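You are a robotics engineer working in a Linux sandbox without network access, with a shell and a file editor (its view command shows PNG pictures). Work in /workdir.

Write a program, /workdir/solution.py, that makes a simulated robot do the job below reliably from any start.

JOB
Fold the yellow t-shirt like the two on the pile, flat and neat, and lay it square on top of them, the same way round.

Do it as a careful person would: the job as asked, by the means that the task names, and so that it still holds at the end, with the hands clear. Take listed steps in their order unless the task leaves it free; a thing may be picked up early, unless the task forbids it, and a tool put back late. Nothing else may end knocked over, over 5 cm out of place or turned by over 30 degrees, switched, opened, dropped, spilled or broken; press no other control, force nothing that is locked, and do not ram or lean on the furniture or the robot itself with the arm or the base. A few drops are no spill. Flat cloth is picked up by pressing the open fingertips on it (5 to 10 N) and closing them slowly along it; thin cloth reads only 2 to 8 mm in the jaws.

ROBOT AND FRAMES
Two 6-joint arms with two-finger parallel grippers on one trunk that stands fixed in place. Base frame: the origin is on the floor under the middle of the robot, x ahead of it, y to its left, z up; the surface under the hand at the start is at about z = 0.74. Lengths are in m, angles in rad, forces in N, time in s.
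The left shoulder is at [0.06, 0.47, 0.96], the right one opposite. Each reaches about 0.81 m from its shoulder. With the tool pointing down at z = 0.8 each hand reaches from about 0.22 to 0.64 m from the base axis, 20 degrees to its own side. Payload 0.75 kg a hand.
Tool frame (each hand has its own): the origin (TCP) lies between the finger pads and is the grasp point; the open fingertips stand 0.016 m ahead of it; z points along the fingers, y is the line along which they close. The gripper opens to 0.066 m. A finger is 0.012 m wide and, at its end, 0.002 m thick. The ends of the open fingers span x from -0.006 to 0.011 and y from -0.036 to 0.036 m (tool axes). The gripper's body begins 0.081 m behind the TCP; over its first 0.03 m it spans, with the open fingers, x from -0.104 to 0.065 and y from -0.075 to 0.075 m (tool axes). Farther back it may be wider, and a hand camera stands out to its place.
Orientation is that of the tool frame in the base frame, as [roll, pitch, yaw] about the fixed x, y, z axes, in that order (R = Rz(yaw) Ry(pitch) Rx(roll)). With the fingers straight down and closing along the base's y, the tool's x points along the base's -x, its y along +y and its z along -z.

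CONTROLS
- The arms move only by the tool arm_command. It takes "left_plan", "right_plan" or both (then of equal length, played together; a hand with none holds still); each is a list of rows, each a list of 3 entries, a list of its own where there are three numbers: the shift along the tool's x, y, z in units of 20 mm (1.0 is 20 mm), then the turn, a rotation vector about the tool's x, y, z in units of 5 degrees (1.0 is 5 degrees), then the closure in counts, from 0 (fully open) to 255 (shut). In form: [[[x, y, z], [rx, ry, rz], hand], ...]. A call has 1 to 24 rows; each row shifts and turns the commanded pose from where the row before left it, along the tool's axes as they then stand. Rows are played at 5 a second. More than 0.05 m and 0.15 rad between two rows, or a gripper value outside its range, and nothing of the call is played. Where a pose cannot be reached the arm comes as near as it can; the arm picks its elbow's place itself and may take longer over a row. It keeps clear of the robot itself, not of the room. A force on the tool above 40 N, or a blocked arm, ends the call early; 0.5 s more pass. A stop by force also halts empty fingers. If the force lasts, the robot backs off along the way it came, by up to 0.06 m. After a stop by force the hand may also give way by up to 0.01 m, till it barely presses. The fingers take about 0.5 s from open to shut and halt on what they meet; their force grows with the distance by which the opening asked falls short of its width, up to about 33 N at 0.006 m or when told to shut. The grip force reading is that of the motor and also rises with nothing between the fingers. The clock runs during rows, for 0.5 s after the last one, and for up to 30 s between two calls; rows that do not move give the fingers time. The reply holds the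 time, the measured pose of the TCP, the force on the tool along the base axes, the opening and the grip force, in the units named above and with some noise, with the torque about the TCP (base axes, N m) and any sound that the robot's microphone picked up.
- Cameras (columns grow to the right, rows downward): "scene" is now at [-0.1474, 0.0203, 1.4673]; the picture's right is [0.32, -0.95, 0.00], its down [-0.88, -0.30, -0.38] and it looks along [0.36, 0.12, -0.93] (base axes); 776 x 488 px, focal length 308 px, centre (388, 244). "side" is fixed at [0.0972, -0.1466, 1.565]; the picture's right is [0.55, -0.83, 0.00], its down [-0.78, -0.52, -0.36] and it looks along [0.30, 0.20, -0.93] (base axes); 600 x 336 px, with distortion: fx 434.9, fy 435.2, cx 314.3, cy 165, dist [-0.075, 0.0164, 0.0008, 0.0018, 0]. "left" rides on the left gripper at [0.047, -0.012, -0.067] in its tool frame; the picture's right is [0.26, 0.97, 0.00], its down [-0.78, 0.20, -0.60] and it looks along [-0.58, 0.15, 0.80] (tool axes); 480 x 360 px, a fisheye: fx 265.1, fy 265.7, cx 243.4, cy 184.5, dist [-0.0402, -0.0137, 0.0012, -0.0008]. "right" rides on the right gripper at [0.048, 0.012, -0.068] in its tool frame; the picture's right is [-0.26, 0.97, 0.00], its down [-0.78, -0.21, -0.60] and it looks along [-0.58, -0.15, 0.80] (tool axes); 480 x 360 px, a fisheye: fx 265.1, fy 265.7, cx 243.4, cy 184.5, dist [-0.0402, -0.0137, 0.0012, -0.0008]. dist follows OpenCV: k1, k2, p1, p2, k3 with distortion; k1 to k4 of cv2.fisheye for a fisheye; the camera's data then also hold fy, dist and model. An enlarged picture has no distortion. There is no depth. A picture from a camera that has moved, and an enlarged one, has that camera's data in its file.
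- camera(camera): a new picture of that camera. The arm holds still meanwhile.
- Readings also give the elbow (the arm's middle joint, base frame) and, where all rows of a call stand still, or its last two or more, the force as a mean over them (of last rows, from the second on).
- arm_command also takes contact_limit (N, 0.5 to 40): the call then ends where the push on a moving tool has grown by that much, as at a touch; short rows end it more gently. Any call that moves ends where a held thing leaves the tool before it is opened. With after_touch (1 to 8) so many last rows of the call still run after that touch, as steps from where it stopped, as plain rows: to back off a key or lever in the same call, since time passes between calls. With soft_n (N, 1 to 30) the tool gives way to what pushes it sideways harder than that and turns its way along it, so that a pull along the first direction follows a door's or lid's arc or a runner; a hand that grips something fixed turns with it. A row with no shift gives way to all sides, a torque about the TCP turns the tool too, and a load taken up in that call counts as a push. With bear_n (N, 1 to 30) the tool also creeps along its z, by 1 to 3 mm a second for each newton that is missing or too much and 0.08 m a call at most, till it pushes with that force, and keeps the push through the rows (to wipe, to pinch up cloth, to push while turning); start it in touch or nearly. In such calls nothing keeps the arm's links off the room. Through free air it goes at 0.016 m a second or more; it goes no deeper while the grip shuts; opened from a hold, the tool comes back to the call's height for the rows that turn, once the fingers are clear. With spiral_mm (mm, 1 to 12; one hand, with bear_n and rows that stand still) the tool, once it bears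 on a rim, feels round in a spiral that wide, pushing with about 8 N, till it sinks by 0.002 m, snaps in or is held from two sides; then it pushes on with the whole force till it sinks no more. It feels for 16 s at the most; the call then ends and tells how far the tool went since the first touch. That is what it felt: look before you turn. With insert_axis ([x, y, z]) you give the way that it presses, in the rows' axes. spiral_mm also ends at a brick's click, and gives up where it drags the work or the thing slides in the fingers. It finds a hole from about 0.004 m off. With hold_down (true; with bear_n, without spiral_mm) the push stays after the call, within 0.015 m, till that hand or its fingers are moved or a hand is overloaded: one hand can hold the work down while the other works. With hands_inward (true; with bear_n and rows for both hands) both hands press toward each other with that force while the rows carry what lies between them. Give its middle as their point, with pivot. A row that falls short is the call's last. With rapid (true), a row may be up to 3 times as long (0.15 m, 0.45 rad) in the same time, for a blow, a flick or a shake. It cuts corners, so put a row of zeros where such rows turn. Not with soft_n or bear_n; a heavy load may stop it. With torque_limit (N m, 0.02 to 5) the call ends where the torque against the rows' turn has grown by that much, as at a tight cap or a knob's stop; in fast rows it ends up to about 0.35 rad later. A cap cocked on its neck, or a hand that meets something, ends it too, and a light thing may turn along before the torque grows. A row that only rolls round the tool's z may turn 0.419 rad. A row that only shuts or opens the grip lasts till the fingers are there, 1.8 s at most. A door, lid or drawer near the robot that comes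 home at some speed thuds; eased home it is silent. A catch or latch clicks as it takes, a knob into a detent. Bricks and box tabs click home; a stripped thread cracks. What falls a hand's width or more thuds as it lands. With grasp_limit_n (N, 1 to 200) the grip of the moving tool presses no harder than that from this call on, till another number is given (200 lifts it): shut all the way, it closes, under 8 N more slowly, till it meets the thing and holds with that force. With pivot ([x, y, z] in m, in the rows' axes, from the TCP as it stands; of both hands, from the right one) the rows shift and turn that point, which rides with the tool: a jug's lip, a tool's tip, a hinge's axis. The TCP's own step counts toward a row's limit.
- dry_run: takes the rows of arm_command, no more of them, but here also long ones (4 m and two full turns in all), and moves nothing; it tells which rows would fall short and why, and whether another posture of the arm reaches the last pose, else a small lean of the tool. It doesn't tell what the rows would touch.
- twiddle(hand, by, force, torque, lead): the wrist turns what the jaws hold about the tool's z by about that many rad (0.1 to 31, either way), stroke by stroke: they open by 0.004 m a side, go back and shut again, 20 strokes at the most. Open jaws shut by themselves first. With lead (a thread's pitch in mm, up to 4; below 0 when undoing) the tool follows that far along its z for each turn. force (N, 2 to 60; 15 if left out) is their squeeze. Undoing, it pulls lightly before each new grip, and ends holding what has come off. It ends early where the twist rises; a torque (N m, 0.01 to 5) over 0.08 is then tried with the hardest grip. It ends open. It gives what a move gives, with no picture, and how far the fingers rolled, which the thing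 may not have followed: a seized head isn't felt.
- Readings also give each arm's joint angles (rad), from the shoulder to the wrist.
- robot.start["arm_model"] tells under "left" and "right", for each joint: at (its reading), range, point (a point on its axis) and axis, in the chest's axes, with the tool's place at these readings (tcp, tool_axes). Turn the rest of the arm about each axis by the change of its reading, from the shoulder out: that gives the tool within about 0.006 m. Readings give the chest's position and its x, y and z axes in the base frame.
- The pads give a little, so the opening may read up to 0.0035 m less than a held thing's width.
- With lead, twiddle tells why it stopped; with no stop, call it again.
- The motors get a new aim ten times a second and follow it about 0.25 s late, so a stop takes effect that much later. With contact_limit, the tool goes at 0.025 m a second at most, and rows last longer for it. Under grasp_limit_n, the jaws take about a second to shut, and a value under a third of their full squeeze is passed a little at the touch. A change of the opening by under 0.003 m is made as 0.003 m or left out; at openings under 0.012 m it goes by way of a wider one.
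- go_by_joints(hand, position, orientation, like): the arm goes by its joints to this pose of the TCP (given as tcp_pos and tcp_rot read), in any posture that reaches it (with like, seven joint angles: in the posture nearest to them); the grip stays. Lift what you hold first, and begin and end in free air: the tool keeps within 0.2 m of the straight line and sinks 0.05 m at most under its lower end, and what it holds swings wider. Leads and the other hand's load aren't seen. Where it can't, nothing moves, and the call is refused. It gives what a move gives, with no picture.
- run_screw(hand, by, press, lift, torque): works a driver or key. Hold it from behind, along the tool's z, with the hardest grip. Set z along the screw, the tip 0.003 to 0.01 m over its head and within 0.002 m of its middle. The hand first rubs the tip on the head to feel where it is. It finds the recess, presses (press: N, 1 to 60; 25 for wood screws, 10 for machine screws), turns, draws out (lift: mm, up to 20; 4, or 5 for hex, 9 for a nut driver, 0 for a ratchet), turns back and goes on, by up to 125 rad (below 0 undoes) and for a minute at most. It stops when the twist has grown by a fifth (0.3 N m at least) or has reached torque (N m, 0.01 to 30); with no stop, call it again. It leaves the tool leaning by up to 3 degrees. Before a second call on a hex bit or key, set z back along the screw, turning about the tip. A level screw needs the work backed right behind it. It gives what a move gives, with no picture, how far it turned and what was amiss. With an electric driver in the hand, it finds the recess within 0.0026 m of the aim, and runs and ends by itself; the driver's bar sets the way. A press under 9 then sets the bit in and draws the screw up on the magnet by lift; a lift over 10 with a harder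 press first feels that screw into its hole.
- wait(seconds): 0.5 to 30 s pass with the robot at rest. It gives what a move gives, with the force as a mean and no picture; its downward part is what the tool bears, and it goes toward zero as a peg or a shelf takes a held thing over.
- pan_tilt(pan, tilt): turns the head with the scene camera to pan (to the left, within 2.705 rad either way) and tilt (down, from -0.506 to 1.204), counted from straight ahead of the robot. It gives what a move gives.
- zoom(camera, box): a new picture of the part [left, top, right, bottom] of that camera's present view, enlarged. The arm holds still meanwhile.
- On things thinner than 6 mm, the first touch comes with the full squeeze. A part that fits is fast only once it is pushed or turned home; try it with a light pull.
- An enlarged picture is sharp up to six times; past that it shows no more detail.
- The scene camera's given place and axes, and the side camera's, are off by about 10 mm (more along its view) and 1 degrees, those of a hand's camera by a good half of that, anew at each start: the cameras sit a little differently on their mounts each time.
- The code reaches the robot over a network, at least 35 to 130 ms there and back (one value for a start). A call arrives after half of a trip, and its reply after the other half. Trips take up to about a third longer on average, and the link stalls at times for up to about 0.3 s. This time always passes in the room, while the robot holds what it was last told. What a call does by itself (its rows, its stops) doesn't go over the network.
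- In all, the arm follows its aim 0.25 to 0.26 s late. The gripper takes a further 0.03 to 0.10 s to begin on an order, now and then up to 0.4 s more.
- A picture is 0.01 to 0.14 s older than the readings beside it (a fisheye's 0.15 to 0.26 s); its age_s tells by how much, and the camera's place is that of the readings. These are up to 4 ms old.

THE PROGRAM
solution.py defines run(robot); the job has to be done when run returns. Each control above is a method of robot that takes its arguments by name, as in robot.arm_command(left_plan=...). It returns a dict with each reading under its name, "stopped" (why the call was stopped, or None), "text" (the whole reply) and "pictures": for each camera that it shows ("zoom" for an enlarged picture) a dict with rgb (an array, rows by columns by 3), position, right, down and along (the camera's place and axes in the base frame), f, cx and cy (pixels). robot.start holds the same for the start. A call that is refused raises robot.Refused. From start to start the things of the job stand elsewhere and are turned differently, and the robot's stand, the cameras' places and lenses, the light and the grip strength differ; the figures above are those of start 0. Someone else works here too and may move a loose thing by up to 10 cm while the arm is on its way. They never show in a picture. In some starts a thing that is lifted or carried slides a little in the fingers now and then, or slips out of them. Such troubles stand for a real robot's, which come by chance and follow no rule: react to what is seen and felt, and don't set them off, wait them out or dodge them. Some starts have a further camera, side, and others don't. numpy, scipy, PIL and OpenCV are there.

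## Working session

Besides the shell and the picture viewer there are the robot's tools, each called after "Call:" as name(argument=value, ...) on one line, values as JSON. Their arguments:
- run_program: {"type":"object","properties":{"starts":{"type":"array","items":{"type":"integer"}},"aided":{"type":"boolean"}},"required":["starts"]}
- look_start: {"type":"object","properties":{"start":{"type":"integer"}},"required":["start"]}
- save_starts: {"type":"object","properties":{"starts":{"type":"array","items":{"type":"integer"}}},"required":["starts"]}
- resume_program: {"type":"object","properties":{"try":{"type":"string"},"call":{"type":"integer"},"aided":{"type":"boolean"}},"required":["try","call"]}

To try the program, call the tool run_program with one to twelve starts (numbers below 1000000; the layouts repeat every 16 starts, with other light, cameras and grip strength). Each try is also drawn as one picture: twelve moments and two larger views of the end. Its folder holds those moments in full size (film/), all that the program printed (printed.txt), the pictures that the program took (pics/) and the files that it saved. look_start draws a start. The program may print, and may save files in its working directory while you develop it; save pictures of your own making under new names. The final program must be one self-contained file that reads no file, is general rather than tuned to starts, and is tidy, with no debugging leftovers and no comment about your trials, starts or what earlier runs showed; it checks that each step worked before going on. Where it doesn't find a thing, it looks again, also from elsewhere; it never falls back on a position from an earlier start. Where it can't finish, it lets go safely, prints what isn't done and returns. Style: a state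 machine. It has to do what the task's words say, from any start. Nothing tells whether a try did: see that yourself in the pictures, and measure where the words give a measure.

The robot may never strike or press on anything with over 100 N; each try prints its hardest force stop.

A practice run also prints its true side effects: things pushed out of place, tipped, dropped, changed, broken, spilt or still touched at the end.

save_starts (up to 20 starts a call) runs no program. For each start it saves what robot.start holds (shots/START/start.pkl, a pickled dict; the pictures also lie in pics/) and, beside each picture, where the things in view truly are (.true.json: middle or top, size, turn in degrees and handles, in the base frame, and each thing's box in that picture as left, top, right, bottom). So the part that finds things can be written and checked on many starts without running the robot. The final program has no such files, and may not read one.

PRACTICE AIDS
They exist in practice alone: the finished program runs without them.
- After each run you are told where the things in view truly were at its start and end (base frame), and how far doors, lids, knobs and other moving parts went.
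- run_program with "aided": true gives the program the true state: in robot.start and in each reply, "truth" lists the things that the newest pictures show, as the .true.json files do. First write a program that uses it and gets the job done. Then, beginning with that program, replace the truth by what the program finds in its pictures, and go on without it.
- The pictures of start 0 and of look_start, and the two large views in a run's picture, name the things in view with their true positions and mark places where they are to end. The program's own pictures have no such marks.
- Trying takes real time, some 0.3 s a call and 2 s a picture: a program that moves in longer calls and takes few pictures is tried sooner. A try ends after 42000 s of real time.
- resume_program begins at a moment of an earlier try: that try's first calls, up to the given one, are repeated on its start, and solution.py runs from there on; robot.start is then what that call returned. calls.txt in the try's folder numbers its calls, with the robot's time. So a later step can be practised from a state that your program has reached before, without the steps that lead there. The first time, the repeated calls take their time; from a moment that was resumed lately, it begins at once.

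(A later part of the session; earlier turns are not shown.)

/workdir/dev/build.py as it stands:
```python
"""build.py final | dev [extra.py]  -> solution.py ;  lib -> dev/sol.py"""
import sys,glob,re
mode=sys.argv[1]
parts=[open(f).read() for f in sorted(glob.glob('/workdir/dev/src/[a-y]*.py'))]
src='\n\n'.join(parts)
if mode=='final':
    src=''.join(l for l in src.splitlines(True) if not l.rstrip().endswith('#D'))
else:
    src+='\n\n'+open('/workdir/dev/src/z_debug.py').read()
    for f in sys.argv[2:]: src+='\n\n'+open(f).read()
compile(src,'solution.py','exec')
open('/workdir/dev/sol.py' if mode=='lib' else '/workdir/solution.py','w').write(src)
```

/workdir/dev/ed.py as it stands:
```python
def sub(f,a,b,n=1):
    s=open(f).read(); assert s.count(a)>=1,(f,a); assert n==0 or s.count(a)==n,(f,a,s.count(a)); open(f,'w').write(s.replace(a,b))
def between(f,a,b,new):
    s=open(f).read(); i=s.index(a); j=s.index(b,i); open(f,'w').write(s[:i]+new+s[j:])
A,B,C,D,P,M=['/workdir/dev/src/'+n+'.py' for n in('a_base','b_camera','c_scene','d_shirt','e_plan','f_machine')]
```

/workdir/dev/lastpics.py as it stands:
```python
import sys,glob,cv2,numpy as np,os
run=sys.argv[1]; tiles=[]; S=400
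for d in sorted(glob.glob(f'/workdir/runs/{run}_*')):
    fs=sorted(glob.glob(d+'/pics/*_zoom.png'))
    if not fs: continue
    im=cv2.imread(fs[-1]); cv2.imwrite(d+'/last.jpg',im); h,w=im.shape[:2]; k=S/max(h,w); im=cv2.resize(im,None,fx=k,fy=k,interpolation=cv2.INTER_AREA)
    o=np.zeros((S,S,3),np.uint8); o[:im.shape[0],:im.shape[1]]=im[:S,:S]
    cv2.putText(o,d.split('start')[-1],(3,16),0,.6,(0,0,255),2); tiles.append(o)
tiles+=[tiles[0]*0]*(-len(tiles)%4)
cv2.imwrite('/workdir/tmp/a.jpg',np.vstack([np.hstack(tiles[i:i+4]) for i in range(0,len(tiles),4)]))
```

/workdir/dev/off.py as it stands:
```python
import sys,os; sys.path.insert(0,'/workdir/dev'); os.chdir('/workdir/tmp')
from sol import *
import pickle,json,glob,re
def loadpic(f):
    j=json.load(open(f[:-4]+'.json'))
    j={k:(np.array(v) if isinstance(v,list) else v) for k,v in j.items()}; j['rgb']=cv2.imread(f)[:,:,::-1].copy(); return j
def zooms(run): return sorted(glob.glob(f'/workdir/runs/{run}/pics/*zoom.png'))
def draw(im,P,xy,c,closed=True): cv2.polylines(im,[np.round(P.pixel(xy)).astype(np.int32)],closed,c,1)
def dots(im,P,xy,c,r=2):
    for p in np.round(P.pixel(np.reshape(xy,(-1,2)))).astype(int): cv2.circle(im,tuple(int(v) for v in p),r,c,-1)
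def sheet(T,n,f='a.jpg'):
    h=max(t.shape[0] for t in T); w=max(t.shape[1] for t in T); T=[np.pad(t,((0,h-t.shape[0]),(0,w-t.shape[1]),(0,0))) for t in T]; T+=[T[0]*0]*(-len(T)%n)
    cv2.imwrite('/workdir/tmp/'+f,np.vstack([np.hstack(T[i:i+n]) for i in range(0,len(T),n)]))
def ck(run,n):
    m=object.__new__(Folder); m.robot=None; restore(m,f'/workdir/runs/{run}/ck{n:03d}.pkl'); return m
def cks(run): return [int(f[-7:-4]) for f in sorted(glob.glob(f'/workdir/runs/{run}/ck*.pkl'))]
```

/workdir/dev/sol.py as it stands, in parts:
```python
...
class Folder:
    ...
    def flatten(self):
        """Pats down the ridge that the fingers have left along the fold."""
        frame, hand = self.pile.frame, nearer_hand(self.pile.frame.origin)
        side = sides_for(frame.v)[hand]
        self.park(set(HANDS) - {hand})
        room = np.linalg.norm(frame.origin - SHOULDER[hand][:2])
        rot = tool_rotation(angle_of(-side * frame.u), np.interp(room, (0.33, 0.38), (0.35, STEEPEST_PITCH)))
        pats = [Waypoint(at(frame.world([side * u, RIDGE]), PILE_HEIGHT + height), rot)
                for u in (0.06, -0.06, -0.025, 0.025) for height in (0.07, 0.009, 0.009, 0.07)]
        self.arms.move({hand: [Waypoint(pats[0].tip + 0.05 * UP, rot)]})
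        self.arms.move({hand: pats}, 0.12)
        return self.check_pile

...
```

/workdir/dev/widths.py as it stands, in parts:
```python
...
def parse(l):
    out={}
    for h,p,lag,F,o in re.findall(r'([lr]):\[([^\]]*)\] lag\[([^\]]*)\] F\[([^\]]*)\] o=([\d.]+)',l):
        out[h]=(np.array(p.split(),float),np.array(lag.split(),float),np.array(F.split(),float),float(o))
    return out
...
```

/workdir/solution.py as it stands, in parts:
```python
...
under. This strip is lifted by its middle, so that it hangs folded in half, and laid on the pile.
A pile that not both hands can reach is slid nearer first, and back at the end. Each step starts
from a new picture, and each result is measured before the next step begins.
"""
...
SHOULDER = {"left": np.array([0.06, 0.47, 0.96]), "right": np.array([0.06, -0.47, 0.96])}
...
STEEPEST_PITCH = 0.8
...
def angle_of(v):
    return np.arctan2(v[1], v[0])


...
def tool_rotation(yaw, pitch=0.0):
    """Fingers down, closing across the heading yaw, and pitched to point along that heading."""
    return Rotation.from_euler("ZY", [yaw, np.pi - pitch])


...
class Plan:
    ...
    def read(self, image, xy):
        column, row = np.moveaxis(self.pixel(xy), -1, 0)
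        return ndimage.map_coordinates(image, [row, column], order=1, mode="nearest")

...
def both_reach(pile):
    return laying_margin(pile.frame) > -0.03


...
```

```bash
cd /workdir/dev; cat > e7.py <<'EOF'
from ed import *
sub(M, "        room = np.linalg.norm(frame.origin - SHOULDER[hand][:2])\n        rot = tool_rotation(angle_of(-side * frame.u), np.interp(room, (0.33, 0.38), (0.35, STEEPEST_PITCH)))\n",
 "        rot = tool_rotation(angle_of(-side * frame.u), STEEPEST_PITCH if both_reach(self.pile) else 0.3)\n")
sub(A, """A pile that not both hands can reach is slid nearer first, and back at the end. Each step starts
from a new picture, and each result is measured before the next step begins.""",
"""A pile that not both hands can reach is slid nearer first, and back at the end; where there is no
room for that, the shirt is folded in half on the table and one hand takes it over. Each step starts
from a new picture, and each result is measured before the next step begins.""")
EOF
PYTHONPATH=. python3 e7.py; python3 build.py final; awk 'length>120{print FILENAME": "FNR": "length}' ../solution.py; python3 -m pyflakes ../solution.py 2>/dev/null; python3 -c "import ast;ast.parse(open('/workdir/solution.py').read())"; grep -n "log(\|keep(\|#D\|globals()" ../solution.py; wc -l ../solution.py; rm -rf src_090; cp -r src src_090
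```

```text
471:    return np.log(cv2.GaussianBlur(rgb.astype(np.float32), (0, 0), blur) + 8).transpose(2, 0, 1)
1781 ../solution.py
```

Call:
run_program(starts=[326,327,328,329,330,331,332,333,334,335,336,337])

```text
start 326: the program ran to its end; ended at 111 s after 76 calls; force stops 0; side effects: none; picture: runs/090_start326/film.png
truly, at the start (base frame, m): yellow t-shirt middle [0.414, 0.078, 0.763], its own corners (two of the hem, then the upper outer ends) [[0.341, 0.023, 0.742], [0.429, -0.002, 0.755], [0.501, 0.02, 0.751], [0.341, 0.156, 0.741]], the middle of its top edge [0.526, 0.091, 0.755], 24% lying open; folded blue t-shirt middle [0.403, -0.187, 0.77], turned -103.0 degrees; folded red t-shirt middle [0.407, -0.183, 0.75], turned -106.0 degrees
truly, at the end (base frame, m): yellow t-shirt middle [0.392, -0.19, 0.794], its own corners (two of the hem, then the upper outer ends) [[0.461, -0.171, 0.789], [0.455, -0.233, 0.798], [0.447, -0.155, 0.804], [0.441, -0.201, 0.786]], the middle of its top edge [0.491, -0.226, 0.782], 30% lying open; folded blue t-shirt middle [0.403, -0.187, 0.77], turned -103.0 degrees
The shirt lies folded on the pile.

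start 327: the program ran to its end; ended at 151 s after 98 calls; force stops 1, the hardest at 46 N; side effects: none; picture: runs/090_start327/film.png
truly, at the start (base frame, m): yellow t-shirt middle [0.396, -0.179, 0.763], its own corners (two of the hem, then the upper outer ends) [[0.31, -0.211, 0.742], [0.388, -0.259, 0.755], [0.463, -0.259, 0.752], [0.348, -0.083, 0.741]], the middle of its top edge [0.507, -0.198, 0.755], 24% lying open; folded blue t-shirt middle [0.415, -0.45, 0.77], turned -96.0 degrees; folded red t-shirt middle [0.42, -0.445, 0.75], turned -99.0 degrees
truly, at the end (base frame, m): yellow t-shirt middle [0.412, -0.446, 0.794], its own corners (two of the hem, then the upper outer ends) [[0.47, -0.43, 0.79], [0.461, -0.515, 0.793], [0.452, -0.469, 0.782], [0.466, -0.487, 0.798]], the middle of its top edge [0.526, -0.447, 0.781], 30% lying open; folded blue t-shirt middle [0.419, -0.458, 0.77], turned -91.0 degrees; folded red t-shirt middle [0.424, -0.457, 0.75], turned -93.0 degrees
The shirt lies folded on the pile.

start 328: the program ran to its end; ended at 106 s after 74 calls; force stops 0; side effects: none; picture: runs/090_start328/film.png
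truly, at the start (base frame, m): yellow t-shirt middle [0.359, 0.119, 0.763], its own corners (two of the hem, then the upper outer ends) [[0.277, 0.079, 0.742], [0.359, 0.038, 0.755], [0.434, 0.045, 0.752], [0.302, 0.21, 0.741]], the middle of its top edge [0.472, 0.11, 0.755], 24% lying open; folded blue t-shirt middle [0.418, -0.145, 0.77], turned -108.0 degrees; folded red t-shirt middle [0.422, -0.142, 0.75], turned -111.0 degrees
truly, at the end (base frame, m): yellow t-shirt middle [0.425, -0.144, 0.795], its own corners (two of the hem, then the upper outer ends) [[0.514, -0.127, 0.783], [0.435, -0.204, 0.785], [0.485, -0.133, 0.797], [0.45, -0.202, 0.782]], the middle of its top edge [0.52, -0.173, 0.768], 28% lying open
The shirt lies folded on the pile.

start 329: the program ran to its end; ended at 195 s after 131 calls; force stops 0; side effects: none; picture: runs/090_start329/film.png
truly, at the start (base frame, m): yellow t-shirt middle [0.379, -0.071, 0.763], its own corners (two of the hem, then the upper outer ends) [[0.293, -0.102, 0.742], [0.37, -0.151, 0.755], [0.445, -0.151, 0.752], [0.331, 0.025, 0.741]], the middle of its top edge [0.49, -0.091, 0.755], 24% lying open; folded blue t-shirt middle [0.375, -0.293, 0.77], turned -79.0 degrees; folded red t-shirt middle [0.379, -0.283, 0.75], turned -81.0 degrees
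truly, at the end (base frame, m): yellow t-shirt middle [0.356, -0.273, 0.797], its own corners (two of the hem, then the upper outer ends) [[0.444, -0.258, 0.791], [0.415, -0.306, 0.787], [0.407, -0.286, 0.791], [0.387, -0.321, 0.811]], the middle of its top edge [0.456, -0.268, 0.782], 25% lying open; folded blue t-shirt middle [0.362, -0.277, 0.77], turned -87.0 degrees; folded red t-shirt middle [0.368, -0.272, 0.75], turned -90.0 degrees
open_heap failed: the shirt lies out of reach
spread failed: stopped in row 5 (right hand): the held thing left the tool; the commanded pose is now the measured one
Not done: the folded shirt does not lie square on the pile.

start 330: the program ran to its end; ended at 169 s after 113 calls; force stops 0; side effects: none; picture: runs/090_start330/film.png
truly, at the start (base frame, m): yellow t-shirt middle [0.506, -0.108, 0.763], its own corners (two of the hem, then the upper outer ends) [[0.456, -0.032, 0.742], [0.426, -0.118, 0.755], [0.444, -0.191, 0.751], [0.589, -0.039, 0.741]], the middle of its top edge [0.513, -0.22, 0.755], 24% lying open; folded blue t-shirt middle [0.356, -0.332, 0.77], turned -130.0 degrees; folded red t-shirt middle [0.365, -0.331, 0.75], turned -133.0 degrees
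truly, at the end (base frame, m): yellow t-shirt middle [0.347, -0.328, 0.801], its own corners (two of the hem, then the upper outer ends) [[0.409, -0.32, 0.785], [0.364, -0.355, 0.782], [0.361, -0.393, 0.788], [0.388, -0.356, 0.782]], the middle of its top edge [0.425, -0.39, 0.804], 28% lying open; folded blue t-shirt middle [0.356, -0.332, 0.77], turned -130.0 degrees; folded red t-shirt middle [0.365, -0.331, 0.75], turned -133.0 degrees
open_heap failed: the shirt lies out of reach
lay_on_pile failed: a hand fell short of its way
The shirt lies folded on the pile.

start 331: the program ran to its end; ended at 142 s after 91 calls; force stops 0; side effects: none; picture: runs/090_start331/film.png
truly, at the start (base frame, m): yellow t-shirt middle [0.419, 0.001, 0.763], its own corners (two of the hem, then the upper outer ends) [[0.33, 0.018, 0.742], [0.371, -0.064, 0.755], [0.435, -0.102, 0.752], [0.428, 0.108, 0.741]], the middle of its top edge [0.504, -0.073, 0.755], 24% lying open; folded blue t-shirt middle [0.34, -0.284, 0.77], turned -104.0 degrees; folded red t-shirt middle [0.344, -0.281, 0.75], turned -106.0 degrees
truly, at the end (base frame, m): yellow t-shirt middle [0.343, -0.28, 0.795], its own corners (two of the hem, then the upper outer ends) [[0.416, -0.27, 0.786], [0.387, -0.339, 0.795], [0.395, -0.277, 0.803], [0.383, -0.265, 0.794]], the middle of its top edge [0.443, -0.305, 0.781], 30% lying open; folded blue t-shirt middle [0.345, -0.285, 0.77], turned -105.0 degrees; folded red t-shirt middle [0.349, -0.288, 0.75], turned -106.0 degrees
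The shirt lies folded on the pile.

start 332: the program ran to its end; ended at 136 s after 89 calls; force stops 0; side effects: none; picture: runs/090_start332/film.png
truly, at the start (base frame, m): yellow t-shirt middle [0.398, 0.009, 0.763], its own corners (two of the hem, then the upper outer ends) [[0.308, 0.024, 0.742], [0.352, -0.057, 0.755], [0.418, -0.093, 0.752], [0.403, 0.117, 0.741]], the middle of its top edge [0.486, -0.062, 0.755], 24% lying open; folded blue t-shirt middle [0.447, -0.284, 0.77], turned -83.0 degrees; folded red t-shirt middle [0.452, -0.275, 0.75], turned -85.0 degrees
truly, at the end (base frame, m): yellow t-shirt middle [0.444, -0.282, 0.797], its own corners (two of the hem, then the upper outer ends) [[0.52, -0.264, 0.786], [0.511, -0.327, 0.795], [0.463, -0.231, 0.807], [0.473, -0.316, 0.801]], the middle of its top edge [0.533, -0.256, 0.782], 24% lying open; folded blue t-shirt middle [0.451, -0.292, 0.77], turned -78.0 degrees; folded red t-shirt middle [0.457, -0.286, 0.75], turned -80.0 degrees
The shirt lies folded on the pile.

start 333: the program ran to its end; ended at 103 s after 71 calls; force stops 0; side effects: none; picture: runs/090_start333/film.png
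truly, at the start (base frame, m): yellow t-shirt middle [0.327, 0.021, 0.763], its own corners (two of the hem, then the upper outer ends) [[0.236, 0.013, 0.742], [0.298, -0.055, 0.755], [0.37, -0.074, 0.752], [0.305, 0.126, 0.741]], the middle of its top edge [0.429, -0.027, 0.755], 24% lying open; folded blue t-shirt middle [0.348, -0.272, 0.77], turned -72.0 degrees; folded red t-shirt middle [0.351, -0.261, 0.75], turned -75.0 degrees
truly, at the end (base frame, m): yellow t-shirt middle [0.34, -0.273, 0.795], its own corners (two of the hem, then the upper outer ends) [[0.405, -0.199, 0.788], [0.418, -0.293, 0.796], [0.366, -0.216, 0.801], [0.376, -0.294, 0.787]], the middle of its top edge [0.418, -0.217, 0.782], 27% lying open; folded blue t-shirt middle [0.348, -0.272, 0.77], turned -72.0 degrees; folded red t-shirt middle [0.351, -0.261, 0.75], turned -75.0 degrees
Not done: the shirt on the pile is not folded neatly.

start 334: the program ran to its end; ended at 121 s after 79 calls; force stops 0; side effects: none; picture: runs/090_start334/film.png
truly, at the start (base frame, m): yellow t-shirt middle [0.432, -0.044, 0.763], its own corners (two of the hem, then the upper outer ends) [[0.341, -0.05, 0.742], [0.401, -0.119, 0.755], [0.471, -0.138, 0.753], [0.413, 0.062, 0.741]], the middle of its top edge [0.532, -0.095, 0.755], 23% lying open; folded blue t-shirt middle [0.449, -0.237, 0.77], turned -83.0 degrees; folded red t-shirt middle [0.454, -0.228, 0.75], turned -85.0 degrees
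truly, at the end (base frame, m): yellow t-shirt middle [0.45, -0.237, 0.796], its own corners (two of the hem, then the upper outer ends) [[0.53, -0.187, 0.785], [0.513, -0.273, 0.793], [0.512, -0.228, 0.802], [0.472, -0.227, 0.795]], the middle of its top edge [0.547, -0.238, 0.782], 28% lying open; folded blue t-shirt middle [0.449, -0.237, 0.77], turned -83.0 degrees; folded red t-shirt middle [0.454, -0.228, 0.75], turned -85.0 degrees
open_heap failed: the shirt lies out of reach
The shirt lies folded on the pile.

start 335: the program ran to its end; ended at 106 s after 73 calls; force stops 0; side effects: none; picture: runs/090_start335/film.png
truly, at the start (base frame, m): yellow t-shirt middle [0.399, 0.097, 0.763], its own corners (two of the hem, then the upper outer ends) [[0.309, 0.112, 0.742], [0.353, 0.031, 0.755], [0.419, -0.005, 0.752], [0.404, 0.205, 0.741]], the middle of its top edge [0.487, 0.027, 0.755], 24% lying open; folded blue t-shirt middle [0.439, -0.136, 0.77], turned -84.0 degrees; folded red t-shirt middle [0.444, -0.128, 0.75], turned -86.0 degrees
truly, at the end (base frame, m): yellow t-shirt middle [0.437, -0.135, 0.793], its own corners (two of the hem, then the upper outer ends) [[0.494, -0.105, 0.782], [0.498, -0.175, 0.793], [0.504, -0.093, 0.792], [0.484, -0.147, 0.787]], the middle of its top edge [0.544, -0.124, 0.771], 31% lying open
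The shirt lies folded on the pile.

start 336: the program ran to its end; ended at 463 s after 325 calls; force stops 8, the hardest at 60 N; side effects: none; picture: runs/090_start336/film.png
truly, at the start (base frame, m): yellow t-shirt middle [0.369, -0.062, 0.763], its own corners (two of the hem, then the upper outer ends) [[0.282, -0.093, 0.742], [0.359, -0.142, 0.755], [0.434, -0.143, 0.752], [0.322, 0.035, 0.741]], the middle of its top edge [0.479, -0.083, 0.755], 24% lying open; folded blue t-shirt middle [0.355, -0.246, 0.77], turned -97.0 degrees; folded red t-shirt middle [0.36, -0.241, 0.75], turned -100.0 degrees
truly, at the end (base frame, m): yellow t-shirt middle [0.318, 0.121, 0.756], its own corners (two of the hem, then the upper outer ends) [[0.258, 0.116, 0.742], [0.206, 0.181, 0.746], [0.449, 0.23, 0.744], [0.225, 0.031, 0.764]], the middle of its top edge [0.433, 0.027, 0.758], 44% lying open; folded blue t-shirt middle [0.355, -0.246, 0.77], turned -97.0 degrees; folded red t-shirt middle [0.36, -0.241, 0.75], turned -100.0 degrees
open_heap failed: the shirt lies out of reach
hang_by_ends failed: the fingers could not be pressed on the cloth
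open_heap failed: the shirt lies out of reach
Not done: the shirt could not be spread flat, so it is not folded.

start 337: the program ran to its end; ended at 214 s after 136 calls; force stops 0; side effects: none; picture: runs/090_start337/film.png
truly, at the start (base frame, m): yellow t-shirt middle [0.421, -0.038, 0.763], its own corners (two of the hem, then the upper outer ends) [[0.33, -0.032, 0.742], [0.38, -0.108, 0.755], [0.449, -0.139, 0.752], [0.416, 0.069, 0.741]], the middle of its top edge [0.514, -0.101, 0.755], 23% lying open; folded blue t-shirt middle [0.505, -0.319, 0.77], turned -74.0 degrees; folded red t-shirt middle [0.509, -0.309, 0.75], turned -77.0 degrees
truly, at the end (base frame, m): yellow t-shirt middle [0.501, -0.33, 0.798], its own corners (two of the hem, then the upper outer ends) [[0.588, -0.304, 0.79], [0.591, -0.346, 0.796], [0.543, -0.285, 0.812], [0.523, -0.389, 0.788]], the middle of its top edge [0.587, -0.3, 0.801], 24% lying open; folded blue t-shirt middle [0.508, -0.326, 0.77], turned -77.0 degrees; folded red t-shirt middle [0.513, -0.321, 0.75], turned -78.0 degrees
The shirt lies folded on the pile.
```

```bash
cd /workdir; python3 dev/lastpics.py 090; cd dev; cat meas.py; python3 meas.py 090
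```

```text
"""measures the packets of a final-build run from its pictures: python3 meas.py RUN"""
from off import *
T=[]
for d in sorted(glob.glob(f'/workdir/runs/{sys.argv[1]}_*')):
    run=d.split('/')[-1]; Z=zooms(run)
    if not Z: continue
    pile=None; packet=None
    for a,b in zip(Z,Z[1:]):
        wide=View(loadpic(a))
        if wide.focal>700: continue
        nxt=[f for f in Z if f>a][:2]
        rough=find_pile(wide,[.5,0],.65,.003)
        if rough:
            for f in nxt:
                v=View(loadpic(f)); c=v.place(np.array(v.rgb.shape[1::-1])/2,.03)
                if v.focal>700 and np.linalg.norm(c-rough.frame.origin)<.06:
                    p=find_pile(v,rough.frame.origin,.17,.00125)
                    if p and p.size.prod()>.031: pile=p; packet=None
        elif pile and packet is None:
            h=PILE_HEIGHT+PACKET_HEIGHT/2
            try: S=Shirt(Plan(View(loadpic(b)),pile.frame.origin,.16,.00125,h))
            except NotFound: continue
            if S.area>.02 and np.linalg.norm(S.centre-pile.frame.origin)<.06: packet=Box(true_outline(S.plan,S.outline,PACKET_HEIGHT),pile.frame.v); SS=S
    if packet is None: print(run,'no packet'); continue
    low,high=extent_of(packet.outline,pile.frame)-extent_of(pile.outline,pile.frame)
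    out=-depth_in(packet.corners(),packet.outline).min(); f=pile.frame
    col=SS.collar(Frame(f.world([0,-.1]),f.v))
    print(run,'pile',(1000*pile.size).round(),'size',(1000*(high-low)).round(),'low',(1000*low).round(),'high',(1000*high).round(),f'out {out*1000:.0f} turn {np.degrees(wrap(angle_of(packet.frame.v)-angle_of(f.v))):.0f}','print',(1000*packet.frame.local(SS.print_centre)).round(),'collar',(1000*packet.frame.local(col.frame.origin)).round())
    im=SS.plan.rgb.copy(); draw(im,SS.plan,pile.outline,(0,0,255)); draw(im,SS.plan,packet.outline,(255,0,0)); im=cv2.resize(im,None,fx=1.5,fy=1.5)[:,:,::-1].copy(); cv2.putText(im,run[9:],(3,16),0,.6,(0,0,255),2); T.append(im)
sheet(T,4)
090_start326 pile [173. 187.] size [12. 10.] low [-5.  4.] high [ 6. 14.] out 8 turn 2 print [ 13. -20.] collar [  15. -108.]
090_start327 pile [170. 184.] size [ 6. 12.] low [-18.  -0.] high [-12.  11.] out 4 turn 0 print [ -9. -26.] collar [  -7. -102.]
090_start328 pile [169. 185.] size [1. 0.] low [-2. -3.] high [-1. -3.] out 7 turn 0 print [-14. -30.] collar [-19. -98.]
090_start329 pile [171. 184.] size [-4. 12.] low [-24.   3.] high [-28.  15.] out 7 turn -11 print [ -1. -12.] collar [  -6. -101.]
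090_start330 pile [176. 192.] size [16. 13.] low [ -5. -11.] high [11.  2.] out 5 turn 11 print [-1. -8.] collar [ 46. -92.]
090_start331 no packet
090_start332 no packet
090_start333 pile [176. 189.] size [-7. 17.] low [-2. -7.] high [-9. 10.] out 17 turn 9 print [-13.  -9.] collar [ -12. -114.]
090_start334 pile [172. 185.] size [3. 3.] low [ 0. -4.] high [ 4. -1.] out 7 turn -5 print [ 15. -23.] collar [  2. -99.]
090_start335 no packet
090_start336 no packet
090_start337 pile [177. 191.] size [-19.   9.] low [11. -9.] high [-8.  0.] out 4 turn -2 print [-5.  7.] collar [  -8. -110.]
```

View /workdir/tmp/a.jpg

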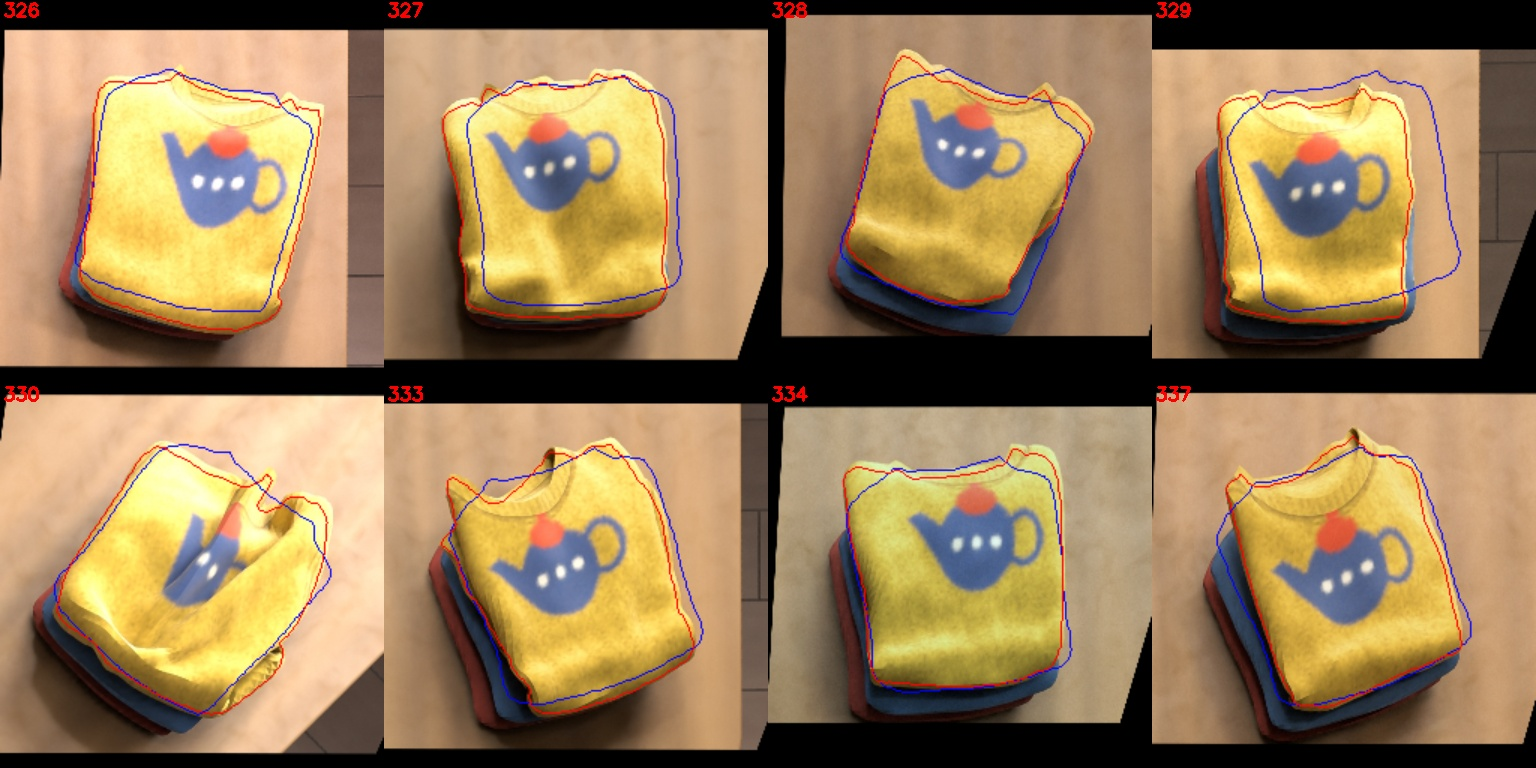

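```bash
cd /workdir; cat dev/lastpics.py dev/allpics.py; python3 dev/lastpics.py 090; cp tmp/a.jpg tmp/b.jpg; python3 dev/allpics.py 090_start336; cp tmp/a.jpg tmp/c.jpg; python3 dev/allpics.py 090_start329; cp tmp/a.jpg tmp/d.jpg; python3 dev/allpics.py 090_start330
```

```text
import sys,glob,cv2,numpy as np,os
run=sys.argv[1]; tiles=[]; S=400
for d in sorted(glob.glob(f'/workdir/runs/{run}_*')):
    fs=sorted(glob.glob(d+'/pics/*_zoom.png'))
    if not fs: continue
    im=cv2.imread(fs[-1]); cv2.imwrite(d+'/last.jpg',im); h,w=im.shape[:2]; k=S/max(h,w); im=cv2.resize(im,None,fx=k,fy=k,interpolation=cv2.INTER_AREA)
    o=np.zeros((S,S,3),np.uint8); o[:im.shape[0],:im.shape[1]]=im[:S,:S]
    cv2.putText(o,d.split('start')[-1],(3,16),0,.6,(0,0,255),2); tiles.append(o)
tiles+=[tiles[0]*0]*(-len(tiles)%4)
cv2.imwrite('/workdir/tmp/a.jpg',np.vstack([np.hstack(tiles[i:i+4]) for i in range(0,len(tiles),4)]))
import sys,glob,cv2,numpy as np,os
d=sys.argv[1]; first=int(sys.argv[2]) if len(sys.argv)>2 else 0; last=int(sys.argv[3]) if len(sys.argv)>3 else 999; tiles=[]; W,H=400,252
d=d if os.path.isdir(d) else f'/workdir/runs/{d}/pics'
for f in sorted(glob.glob(d+'/*_zoom.png')):
    n=int(os.path.basename(f)[:3])
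    if not first<=n<=last: continue
    o=cv2.resize(cv2.imread(f),(W,H),interpolation=cv2.INTER_AREA)
    cv2.putText(o,str(n),(3,16),0,.6,(0,0,255),2); tiles.append(o)
tiles+=[tiles[0]*0]*(-len(tiles)%4)
cv2.imwrite('/workdir/tmp/a.jpg',np.vstack([np.hstack(tiles[i:i+4]) for i in range(0,len(tiles),4)]))
```

View /workdir/tmp/b.jpg

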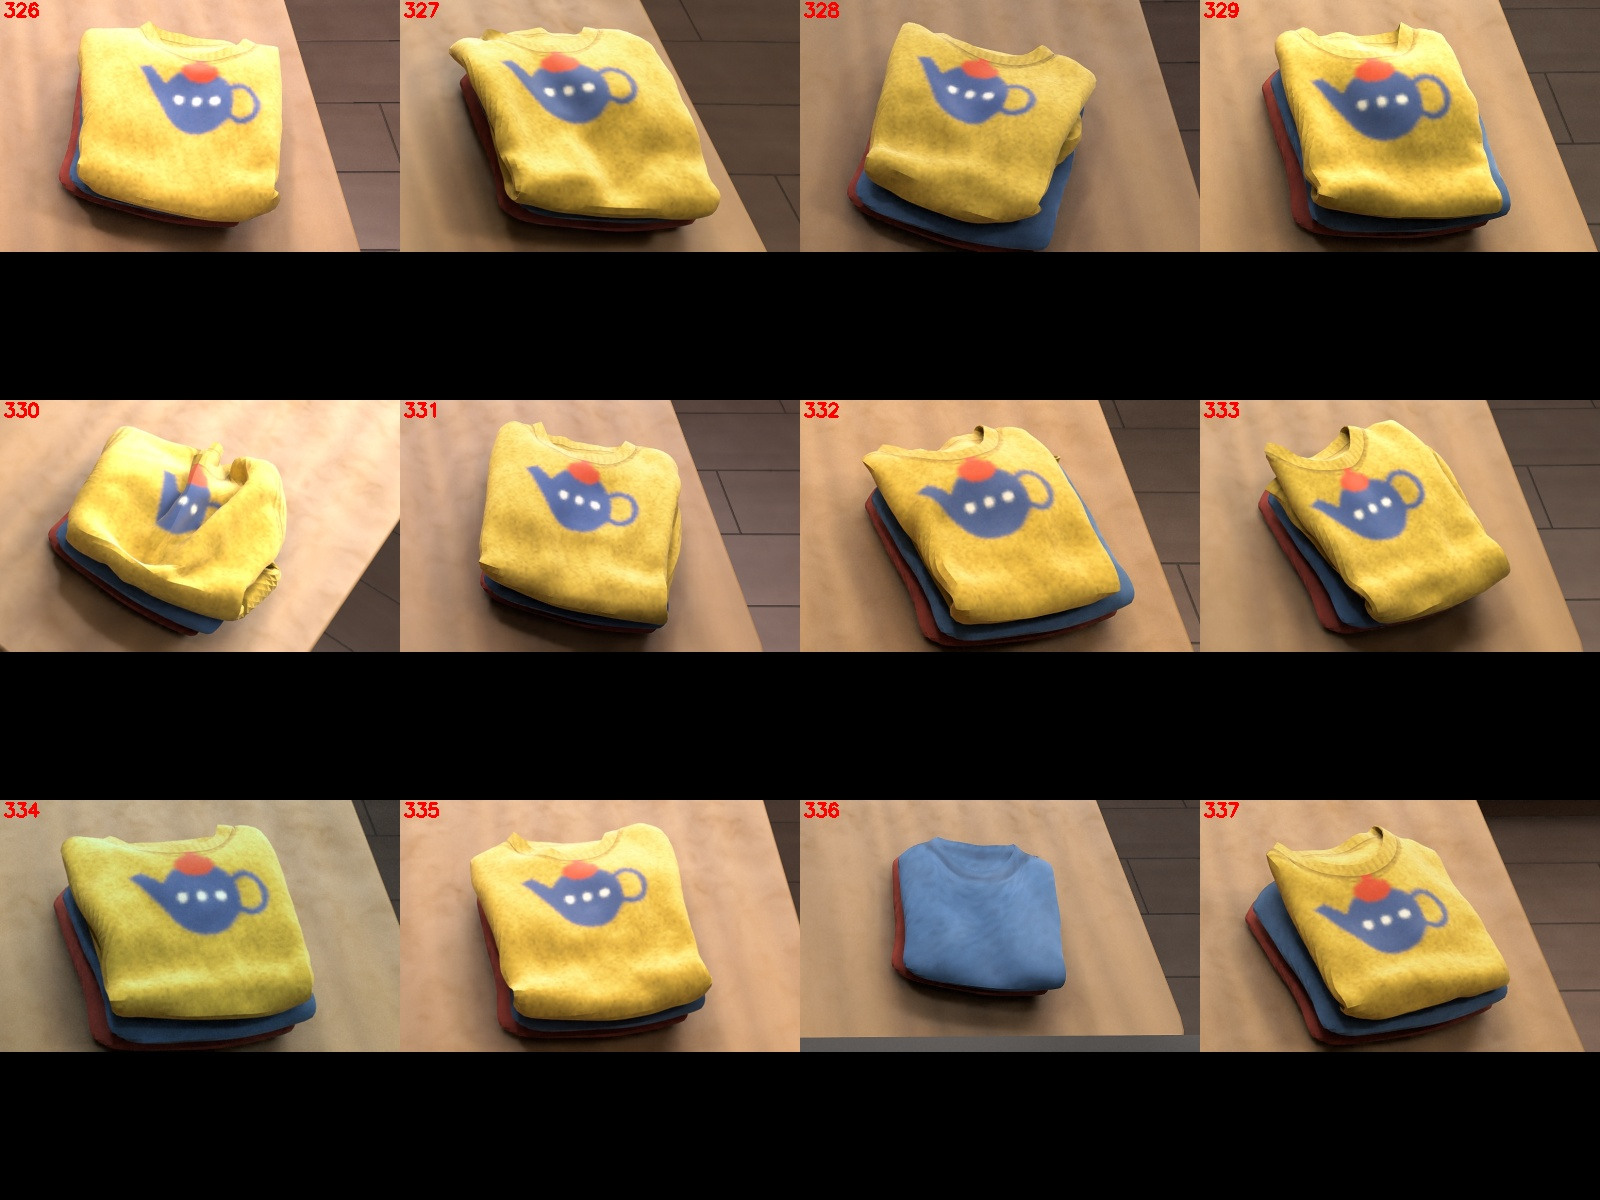

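View /workdir/tmp/c.jpg

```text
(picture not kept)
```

View /workdir/tmp/a.jpg

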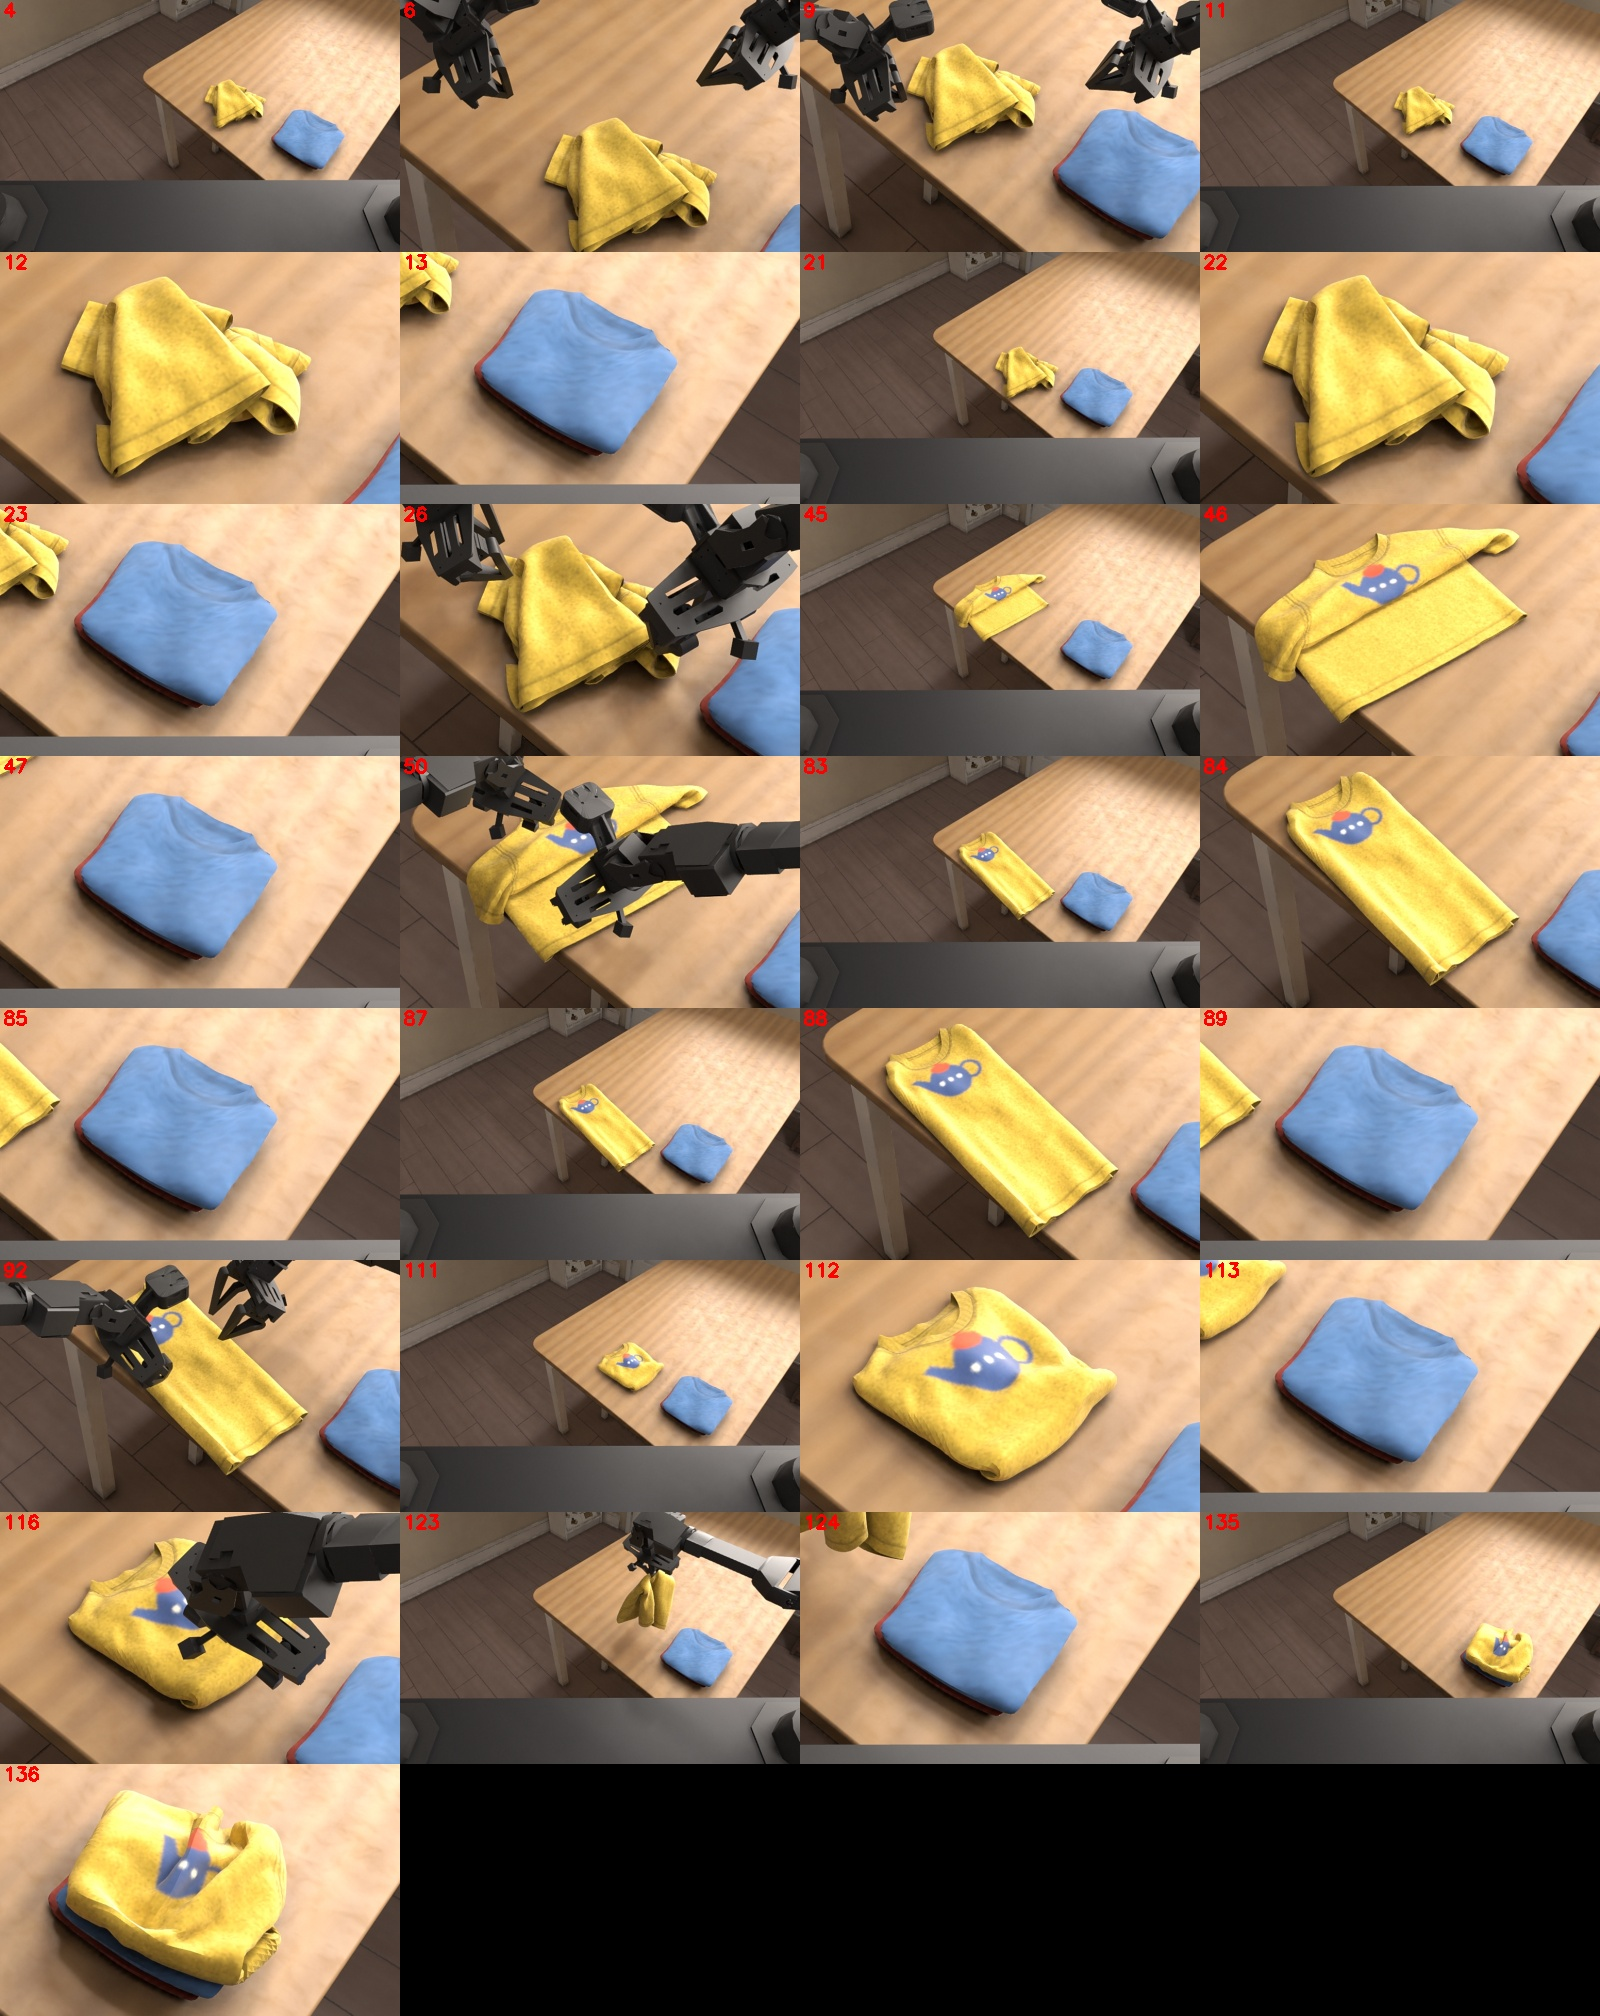

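```bash
cd /workdir; head -5 runs/090_start336/calls.txt | cut -c1-300; sed -n '128,185p' runs/090_start336/calls.txt | cut -c1-200; ls runs/090_start329/pics | grep zoom.png | tr '\n' ' '; sed -n '108,135p' runs/090_start329/calls.txt | cut -c1-200
```

```text
1 1.3 s pan_tilt
2 4.1 s arm_command
3 4.2 s camera
4 4.3 s zoom
5 7.2 s arm_command
128 173.4 s arm_command
129 174.2 s arm_command
130 175.0 s arm_command
131 177.4 s arm_command
132 178.4 s arm_command
133 179.4 s arm_command
134 180.2 s arm_command
135 181.1 s arm_command
136 181.9 s arm_command
137 183.7 s arm_command
138 184.9 s arm_command
139 186.3 s arm_command
140 191.1 s arm_command
141 193.1 s arm_command
142 197.1 s arm_command
143 197.2 s zoom
144 197.3 s zoom
145 197.4 s zoom
146 201.9 s arm_command
147 202.0 s zoom
148 203.2 s arm_command
149 204.0 s arm_command
150 204.8 s arm_command
151 213.2 s arm_command
152 216.8 s arm_command
153 217.6 s arm_command
154 219.0 s arm_command
155 219.8 s arm_command
156 220.6 s arm_command
157 224.1 s arm_command
158 227.2 s arm_command
159 228.0 s arm_command
160 229.2 s arm_command
161 230.0 s arm_command
162 230.8 s arm_command
163 234.2 s arm_command
164 237.0 s arm_command
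165 238.0 s arm_command
166 239.2 s arm_command
167 240.0 s arm_command
168 240.8 s arm_command
169 245.0 s arm_command
170 246.0 s arm_command
171 249.3 s arm_command
172 253.5 s arm_command
173 256.1 s arm_command
174 260.5 s arm_command
175 260.6 s zoom
176 260.7 s zoom
177 260.8 s zoom
178 262.0 s arm_command
179 262.1 s zoom
180 262.2 s zoom
181 262.3 s zoom
182 266.7 s arm_command
183 266.8 s zoom
184 268.1 s arm_command
185 268.9 s arm_command
004_zoom.png 006_zoom.png 008_zoom.png 011_zoom.png 012_zoom.png 013_zoom.png 021_zoom.png 022_zoom.png 023_zoom.png 025_zoom.png 052_zoom.png 053_zoom.png 054_zoom.png 057_zoom.png 072_zoom.png 073_zoom.png 074_zoom.png 077_zoom.png 092_zoom.png 093_zoom.png 094_zoom.png 096_zoom.png 114_zoom.png 115_zoom.png 116_zoom.png 119_zoom.png 143_zoom.png 144_zoom.png 155_zoom.png 156_zoom.png 108 154.4 s arm_command
109 155.1 s arm_command
110 156.3 s arm_command
111 157.1 s arm_command
112 159.6 s arm_command
113 162.0 s arm_command
114 162.9 s arm_command
115 164.1 s arm_command
116 164.8 s arm_command
117 167.2 s arm_command
118 168.9 s arm_command
119 168.9 s zoom
120 169.0 s zoom
121 172.3 s arm_command
122 175.6 s arm_command
123 177.4 s arm_command
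124 181.5 s arm_command
125 182.3 s arm_command
126 187.6 s arm_command
127 191.6 s arm_command
128 194.1 s arm_command
129 194.1 s zoom
130 194.2 s zoom
131 195.2 s arm_command
```

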